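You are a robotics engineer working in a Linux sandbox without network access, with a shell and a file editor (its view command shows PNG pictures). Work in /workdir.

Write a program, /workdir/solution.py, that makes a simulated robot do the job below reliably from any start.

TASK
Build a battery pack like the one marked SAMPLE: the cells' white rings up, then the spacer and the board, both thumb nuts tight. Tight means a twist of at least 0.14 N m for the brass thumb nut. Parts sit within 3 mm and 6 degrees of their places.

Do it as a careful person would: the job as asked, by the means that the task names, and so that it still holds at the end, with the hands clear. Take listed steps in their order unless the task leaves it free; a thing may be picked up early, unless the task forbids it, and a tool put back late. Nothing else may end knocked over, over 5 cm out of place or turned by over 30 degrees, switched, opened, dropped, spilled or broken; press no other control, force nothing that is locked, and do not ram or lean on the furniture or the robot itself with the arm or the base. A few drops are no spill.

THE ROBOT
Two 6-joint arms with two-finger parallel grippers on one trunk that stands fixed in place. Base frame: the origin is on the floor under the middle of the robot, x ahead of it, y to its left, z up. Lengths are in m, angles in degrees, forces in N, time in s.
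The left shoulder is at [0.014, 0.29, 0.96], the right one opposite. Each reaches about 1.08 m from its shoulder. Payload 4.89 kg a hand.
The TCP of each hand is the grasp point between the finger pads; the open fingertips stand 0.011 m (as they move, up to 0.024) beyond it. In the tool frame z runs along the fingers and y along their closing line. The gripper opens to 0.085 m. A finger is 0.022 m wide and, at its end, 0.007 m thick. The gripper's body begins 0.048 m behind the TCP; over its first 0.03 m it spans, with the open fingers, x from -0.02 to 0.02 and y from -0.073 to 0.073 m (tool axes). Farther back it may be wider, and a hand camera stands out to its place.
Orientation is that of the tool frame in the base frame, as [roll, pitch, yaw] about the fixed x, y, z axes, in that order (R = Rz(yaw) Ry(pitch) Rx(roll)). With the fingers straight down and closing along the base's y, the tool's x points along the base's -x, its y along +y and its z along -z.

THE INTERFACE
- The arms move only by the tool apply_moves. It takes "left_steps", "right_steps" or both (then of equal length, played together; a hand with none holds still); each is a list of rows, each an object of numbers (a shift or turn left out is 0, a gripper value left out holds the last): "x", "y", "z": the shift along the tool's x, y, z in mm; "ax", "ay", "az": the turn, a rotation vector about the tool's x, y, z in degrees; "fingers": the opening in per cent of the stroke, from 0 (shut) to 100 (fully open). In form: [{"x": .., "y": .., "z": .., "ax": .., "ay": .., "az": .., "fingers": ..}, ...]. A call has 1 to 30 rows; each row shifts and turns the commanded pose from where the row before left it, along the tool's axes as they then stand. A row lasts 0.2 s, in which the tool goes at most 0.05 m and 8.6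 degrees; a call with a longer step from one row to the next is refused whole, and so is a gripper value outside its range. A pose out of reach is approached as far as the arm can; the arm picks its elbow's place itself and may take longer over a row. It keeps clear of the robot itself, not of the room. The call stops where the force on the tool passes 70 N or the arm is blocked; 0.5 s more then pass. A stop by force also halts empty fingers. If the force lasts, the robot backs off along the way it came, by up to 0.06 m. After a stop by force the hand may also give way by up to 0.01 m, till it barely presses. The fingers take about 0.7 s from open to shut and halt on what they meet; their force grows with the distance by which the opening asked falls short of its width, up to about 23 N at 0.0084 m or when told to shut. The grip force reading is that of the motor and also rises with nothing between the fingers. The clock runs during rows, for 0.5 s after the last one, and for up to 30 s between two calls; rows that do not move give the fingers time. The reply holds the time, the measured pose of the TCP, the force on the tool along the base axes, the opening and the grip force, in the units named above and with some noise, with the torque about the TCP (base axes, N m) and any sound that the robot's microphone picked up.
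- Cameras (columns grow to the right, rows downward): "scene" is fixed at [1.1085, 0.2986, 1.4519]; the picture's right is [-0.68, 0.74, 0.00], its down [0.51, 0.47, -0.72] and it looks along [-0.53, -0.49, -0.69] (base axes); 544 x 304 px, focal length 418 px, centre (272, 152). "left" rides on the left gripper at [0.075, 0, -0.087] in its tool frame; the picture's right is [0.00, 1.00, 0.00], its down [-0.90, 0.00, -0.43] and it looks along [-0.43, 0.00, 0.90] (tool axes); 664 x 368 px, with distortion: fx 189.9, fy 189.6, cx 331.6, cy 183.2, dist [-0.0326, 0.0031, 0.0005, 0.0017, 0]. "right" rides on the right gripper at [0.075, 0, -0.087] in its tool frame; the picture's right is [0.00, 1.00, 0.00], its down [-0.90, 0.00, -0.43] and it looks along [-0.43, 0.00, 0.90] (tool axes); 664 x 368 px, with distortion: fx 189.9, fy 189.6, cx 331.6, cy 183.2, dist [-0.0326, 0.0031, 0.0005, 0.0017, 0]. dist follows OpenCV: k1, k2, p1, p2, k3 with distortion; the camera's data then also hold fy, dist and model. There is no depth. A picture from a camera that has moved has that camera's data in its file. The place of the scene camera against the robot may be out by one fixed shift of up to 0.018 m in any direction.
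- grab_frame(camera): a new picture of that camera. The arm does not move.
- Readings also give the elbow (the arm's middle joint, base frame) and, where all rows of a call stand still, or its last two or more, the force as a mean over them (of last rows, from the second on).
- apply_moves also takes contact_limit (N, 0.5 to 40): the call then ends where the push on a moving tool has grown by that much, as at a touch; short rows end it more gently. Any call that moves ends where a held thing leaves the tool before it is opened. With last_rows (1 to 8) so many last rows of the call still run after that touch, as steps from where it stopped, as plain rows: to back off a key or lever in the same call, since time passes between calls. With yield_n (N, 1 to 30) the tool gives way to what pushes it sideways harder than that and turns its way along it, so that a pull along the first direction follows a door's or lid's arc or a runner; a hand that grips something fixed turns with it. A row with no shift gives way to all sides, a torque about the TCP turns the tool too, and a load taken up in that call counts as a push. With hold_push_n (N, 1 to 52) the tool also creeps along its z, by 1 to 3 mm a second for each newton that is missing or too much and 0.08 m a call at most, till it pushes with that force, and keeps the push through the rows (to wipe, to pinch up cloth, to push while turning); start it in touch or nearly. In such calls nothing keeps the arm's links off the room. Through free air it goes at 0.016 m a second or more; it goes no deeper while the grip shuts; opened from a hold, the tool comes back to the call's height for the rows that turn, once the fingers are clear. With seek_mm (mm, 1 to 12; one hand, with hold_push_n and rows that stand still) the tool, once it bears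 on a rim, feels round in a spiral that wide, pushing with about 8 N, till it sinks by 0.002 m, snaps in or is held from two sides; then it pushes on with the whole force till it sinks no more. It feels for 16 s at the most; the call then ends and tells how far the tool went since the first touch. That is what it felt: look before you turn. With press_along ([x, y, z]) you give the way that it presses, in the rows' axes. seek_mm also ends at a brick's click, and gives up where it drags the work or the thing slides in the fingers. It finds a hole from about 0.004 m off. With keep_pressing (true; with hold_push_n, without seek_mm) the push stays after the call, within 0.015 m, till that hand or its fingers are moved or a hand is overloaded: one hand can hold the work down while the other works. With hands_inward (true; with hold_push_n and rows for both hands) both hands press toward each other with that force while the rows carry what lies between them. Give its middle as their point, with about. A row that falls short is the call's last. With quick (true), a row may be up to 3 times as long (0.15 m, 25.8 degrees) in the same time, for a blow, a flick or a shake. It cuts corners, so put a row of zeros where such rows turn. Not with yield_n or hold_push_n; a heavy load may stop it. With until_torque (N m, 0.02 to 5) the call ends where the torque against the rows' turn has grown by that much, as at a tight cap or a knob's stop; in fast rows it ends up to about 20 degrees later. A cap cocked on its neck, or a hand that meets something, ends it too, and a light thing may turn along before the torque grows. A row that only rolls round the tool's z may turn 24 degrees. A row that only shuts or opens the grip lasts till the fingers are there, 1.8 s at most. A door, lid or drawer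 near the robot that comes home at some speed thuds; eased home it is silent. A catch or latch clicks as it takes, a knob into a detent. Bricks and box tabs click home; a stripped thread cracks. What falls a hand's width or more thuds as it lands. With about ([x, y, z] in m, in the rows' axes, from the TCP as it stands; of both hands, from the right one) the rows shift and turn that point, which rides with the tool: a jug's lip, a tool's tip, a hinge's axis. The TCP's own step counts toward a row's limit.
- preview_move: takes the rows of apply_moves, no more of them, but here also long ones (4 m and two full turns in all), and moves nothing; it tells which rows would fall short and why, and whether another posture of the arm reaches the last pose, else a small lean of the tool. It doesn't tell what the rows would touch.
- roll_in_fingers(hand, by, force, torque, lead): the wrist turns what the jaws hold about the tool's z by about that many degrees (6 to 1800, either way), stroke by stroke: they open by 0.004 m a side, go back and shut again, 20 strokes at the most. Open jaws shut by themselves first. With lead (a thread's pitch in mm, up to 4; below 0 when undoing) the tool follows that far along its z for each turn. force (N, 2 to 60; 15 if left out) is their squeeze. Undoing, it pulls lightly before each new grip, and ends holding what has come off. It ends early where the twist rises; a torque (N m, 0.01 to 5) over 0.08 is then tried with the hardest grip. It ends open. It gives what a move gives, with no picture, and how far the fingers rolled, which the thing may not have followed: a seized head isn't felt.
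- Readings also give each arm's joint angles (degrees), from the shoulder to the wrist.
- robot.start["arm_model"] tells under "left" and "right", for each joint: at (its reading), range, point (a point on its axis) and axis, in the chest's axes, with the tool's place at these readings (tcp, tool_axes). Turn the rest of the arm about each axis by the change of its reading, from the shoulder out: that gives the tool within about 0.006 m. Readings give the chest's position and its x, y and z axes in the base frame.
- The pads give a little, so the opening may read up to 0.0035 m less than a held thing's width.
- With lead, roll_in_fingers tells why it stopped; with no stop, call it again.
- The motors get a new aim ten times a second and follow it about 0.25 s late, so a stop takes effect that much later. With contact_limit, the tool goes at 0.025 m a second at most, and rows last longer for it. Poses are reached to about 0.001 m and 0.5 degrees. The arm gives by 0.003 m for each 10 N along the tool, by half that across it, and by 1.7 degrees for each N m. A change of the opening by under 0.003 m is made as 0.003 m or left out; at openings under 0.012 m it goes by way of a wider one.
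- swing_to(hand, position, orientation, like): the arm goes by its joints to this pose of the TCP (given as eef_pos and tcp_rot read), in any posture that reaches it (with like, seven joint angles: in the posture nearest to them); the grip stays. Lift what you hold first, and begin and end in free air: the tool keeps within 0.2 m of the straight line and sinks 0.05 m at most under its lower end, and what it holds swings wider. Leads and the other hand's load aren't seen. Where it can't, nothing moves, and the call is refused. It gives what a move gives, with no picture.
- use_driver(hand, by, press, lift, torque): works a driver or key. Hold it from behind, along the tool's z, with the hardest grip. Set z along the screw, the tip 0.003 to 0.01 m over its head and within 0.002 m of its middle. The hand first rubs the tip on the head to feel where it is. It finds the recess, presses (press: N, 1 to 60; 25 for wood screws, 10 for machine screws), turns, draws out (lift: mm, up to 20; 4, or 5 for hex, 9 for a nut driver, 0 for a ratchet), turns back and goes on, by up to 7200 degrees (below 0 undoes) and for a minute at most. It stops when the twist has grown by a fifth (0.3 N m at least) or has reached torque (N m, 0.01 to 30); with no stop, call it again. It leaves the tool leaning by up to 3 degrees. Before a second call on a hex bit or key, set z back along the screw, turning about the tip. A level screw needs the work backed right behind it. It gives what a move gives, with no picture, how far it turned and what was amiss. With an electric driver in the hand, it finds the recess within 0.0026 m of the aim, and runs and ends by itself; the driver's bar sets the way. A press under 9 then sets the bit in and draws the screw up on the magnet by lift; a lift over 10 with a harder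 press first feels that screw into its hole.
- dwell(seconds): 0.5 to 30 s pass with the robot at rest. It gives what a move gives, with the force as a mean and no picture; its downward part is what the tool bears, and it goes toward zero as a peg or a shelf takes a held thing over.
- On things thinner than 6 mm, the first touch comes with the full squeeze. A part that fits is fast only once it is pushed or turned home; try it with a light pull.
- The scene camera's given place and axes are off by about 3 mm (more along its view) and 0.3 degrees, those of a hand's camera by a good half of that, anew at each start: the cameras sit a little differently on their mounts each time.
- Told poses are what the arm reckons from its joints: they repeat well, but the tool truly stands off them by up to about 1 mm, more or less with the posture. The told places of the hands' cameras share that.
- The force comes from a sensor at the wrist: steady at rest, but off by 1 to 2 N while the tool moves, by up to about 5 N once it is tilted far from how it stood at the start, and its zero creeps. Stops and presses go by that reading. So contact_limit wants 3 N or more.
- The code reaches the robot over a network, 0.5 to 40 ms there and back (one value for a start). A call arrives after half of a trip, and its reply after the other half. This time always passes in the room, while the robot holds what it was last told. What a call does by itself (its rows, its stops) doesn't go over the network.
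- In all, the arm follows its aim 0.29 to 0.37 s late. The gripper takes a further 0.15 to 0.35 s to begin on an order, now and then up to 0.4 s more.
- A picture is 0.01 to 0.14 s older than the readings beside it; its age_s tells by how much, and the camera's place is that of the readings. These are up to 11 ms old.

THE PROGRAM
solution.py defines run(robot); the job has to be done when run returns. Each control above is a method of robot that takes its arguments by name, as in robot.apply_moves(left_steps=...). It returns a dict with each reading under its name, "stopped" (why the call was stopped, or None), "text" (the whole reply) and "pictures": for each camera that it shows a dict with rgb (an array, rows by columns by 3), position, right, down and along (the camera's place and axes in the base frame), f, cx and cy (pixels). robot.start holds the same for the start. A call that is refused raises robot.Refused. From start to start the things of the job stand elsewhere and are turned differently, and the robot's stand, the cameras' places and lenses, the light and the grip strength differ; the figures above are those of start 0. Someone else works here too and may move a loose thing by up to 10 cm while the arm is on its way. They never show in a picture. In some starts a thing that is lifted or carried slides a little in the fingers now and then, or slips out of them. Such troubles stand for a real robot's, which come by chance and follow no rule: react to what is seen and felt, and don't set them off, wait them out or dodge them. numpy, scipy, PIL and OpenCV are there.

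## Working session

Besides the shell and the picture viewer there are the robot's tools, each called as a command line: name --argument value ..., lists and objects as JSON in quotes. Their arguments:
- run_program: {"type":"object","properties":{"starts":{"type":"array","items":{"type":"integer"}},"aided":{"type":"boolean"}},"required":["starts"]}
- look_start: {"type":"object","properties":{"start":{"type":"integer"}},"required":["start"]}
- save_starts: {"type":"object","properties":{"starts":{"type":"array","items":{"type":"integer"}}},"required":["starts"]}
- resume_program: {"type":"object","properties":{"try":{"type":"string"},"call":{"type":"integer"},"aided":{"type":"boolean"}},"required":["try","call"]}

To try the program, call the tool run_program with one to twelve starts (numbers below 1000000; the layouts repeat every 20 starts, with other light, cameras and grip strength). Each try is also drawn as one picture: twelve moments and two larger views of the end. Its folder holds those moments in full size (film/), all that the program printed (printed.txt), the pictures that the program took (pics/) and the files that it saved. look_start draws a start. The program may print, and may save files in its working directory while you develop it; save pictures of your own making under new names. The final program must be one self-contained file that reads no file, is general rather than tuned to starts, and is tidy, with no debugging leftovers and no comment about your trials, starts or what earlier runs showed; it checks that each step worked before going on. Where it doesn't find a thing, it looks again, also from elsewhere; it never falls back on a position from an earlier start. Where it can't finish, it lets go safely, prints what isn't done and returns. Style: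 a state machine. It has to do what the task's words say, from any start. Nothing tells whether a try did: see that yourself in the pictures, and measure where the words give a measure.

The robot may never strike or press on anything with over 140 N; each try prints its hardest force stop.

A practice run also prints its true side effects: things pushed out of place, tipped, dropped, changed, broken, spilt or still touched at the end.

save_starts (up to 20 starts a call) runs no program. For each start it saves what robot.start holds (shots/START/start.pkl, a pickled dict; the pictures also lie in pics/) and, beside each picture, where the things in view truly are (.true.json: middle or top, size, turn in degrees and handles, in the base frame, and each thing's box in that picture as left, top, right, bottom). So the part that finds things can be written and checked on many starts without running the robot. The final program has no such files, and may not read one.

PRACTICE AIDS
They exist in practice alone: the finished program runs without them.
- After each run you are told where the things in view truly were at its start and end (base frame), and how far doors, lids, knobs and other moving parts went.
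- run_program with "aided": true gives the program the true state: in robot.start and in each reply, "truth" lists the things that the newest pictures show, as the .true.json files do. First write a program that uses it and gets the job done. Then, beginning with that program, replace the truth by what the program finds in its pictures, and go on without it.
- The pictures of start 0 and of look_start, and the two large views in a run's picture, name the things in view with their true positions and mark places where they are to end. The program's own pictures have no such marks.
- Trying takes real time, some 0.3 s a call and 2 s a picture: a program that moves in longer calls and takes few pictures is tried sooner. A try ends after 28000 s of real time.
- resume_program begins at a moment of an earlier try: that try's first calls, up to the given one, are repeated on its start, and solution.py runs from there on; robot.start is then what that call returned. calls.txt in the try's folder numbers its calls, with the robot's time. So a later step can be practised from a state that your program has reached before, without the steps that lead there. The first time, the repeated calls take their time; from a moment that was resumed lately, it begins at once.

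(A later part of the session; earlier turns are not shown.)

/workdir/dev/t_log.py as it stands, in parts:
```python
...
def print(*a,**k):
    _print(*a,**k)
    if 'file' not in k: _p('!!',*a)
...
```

View /workdir/v/ring.png

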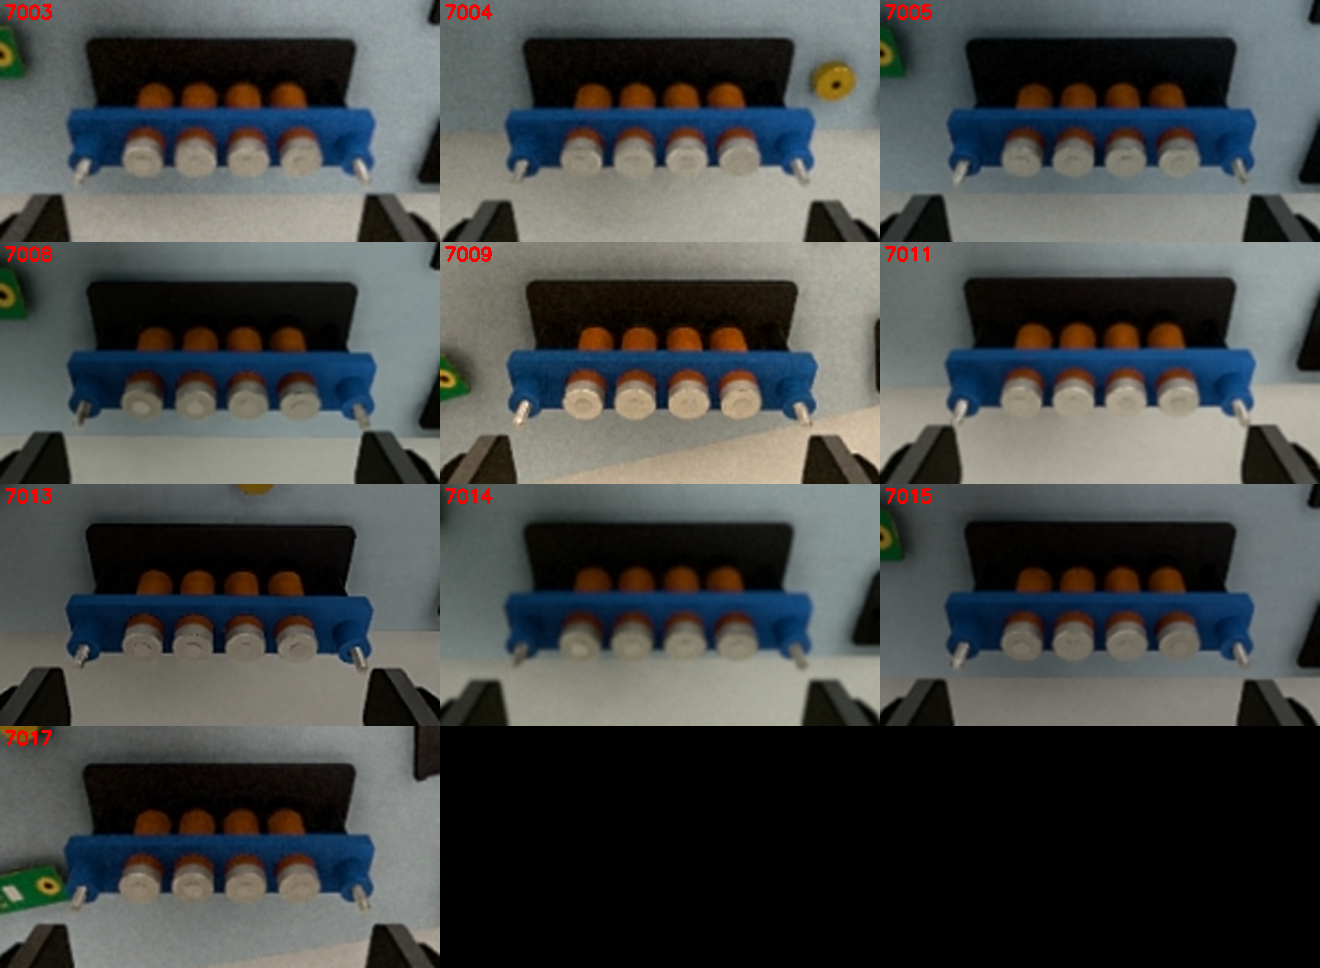

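View /workdir/v/end.png

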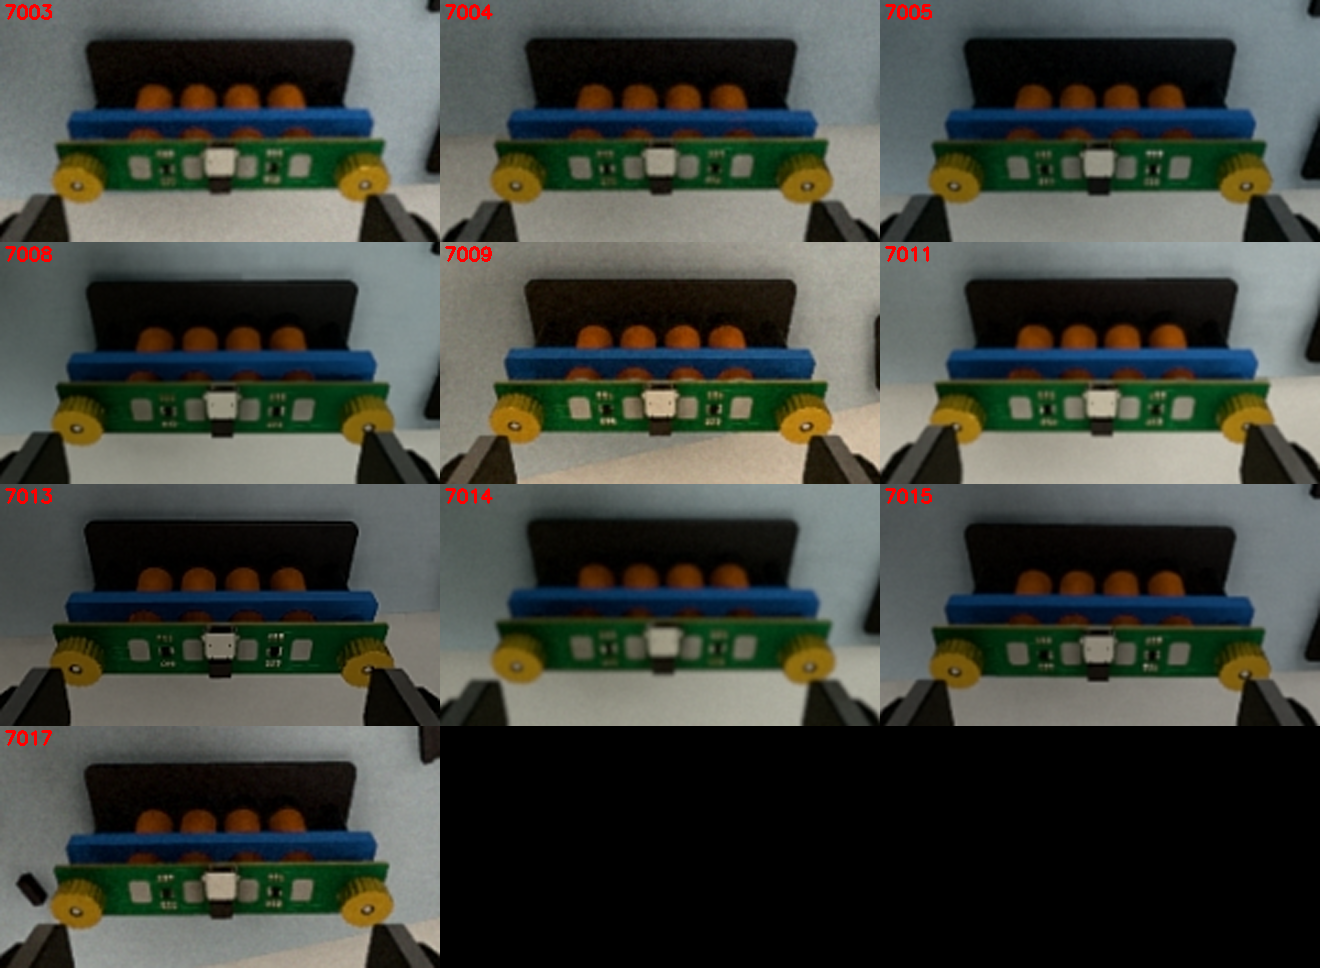

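```bash
cd /workdir; python -c "import solution; print(callable(solution.run))"; grep -nE "open\(|pickle|truth|imwrite|imread|/workdir|TODO|debug|_experiment" solution.py; echo "grep done"; grep -n "print(" solution.py; grep -n "^import\|^from" solution.py; grep -h Setback runs/050_*/printed.txt
```

```text
True
grep done
1830:        print(f"The {driver.side} nut was found at {found:.2f} and drawn up to {borne:.2f} N m.")
1841:        print(f"The pack is built; its nuts bear {twists[0]:.2f} and {twists[1]:.2f} N m.")
1864:        print(f"Not done. Still to be put in: {', '.join(missing) or 'nothing'}. Nuts not known to be tight: {slack}.")
1874:            print(f"Setback in {state.__name__}: {trouble}")
11:import contextlib
12:import itertools
13:from collections import Counter
14:from functools import cached_property, lru_cache
16:import cv2
17:import numpy as np
18:from scipy.spatial.transform import Rotation
Setback in put_back: the nut has left the right hand
Setback in seat_part: the nut has left the right hand
Setback in fetch_part: the left hand has missed the nut
```

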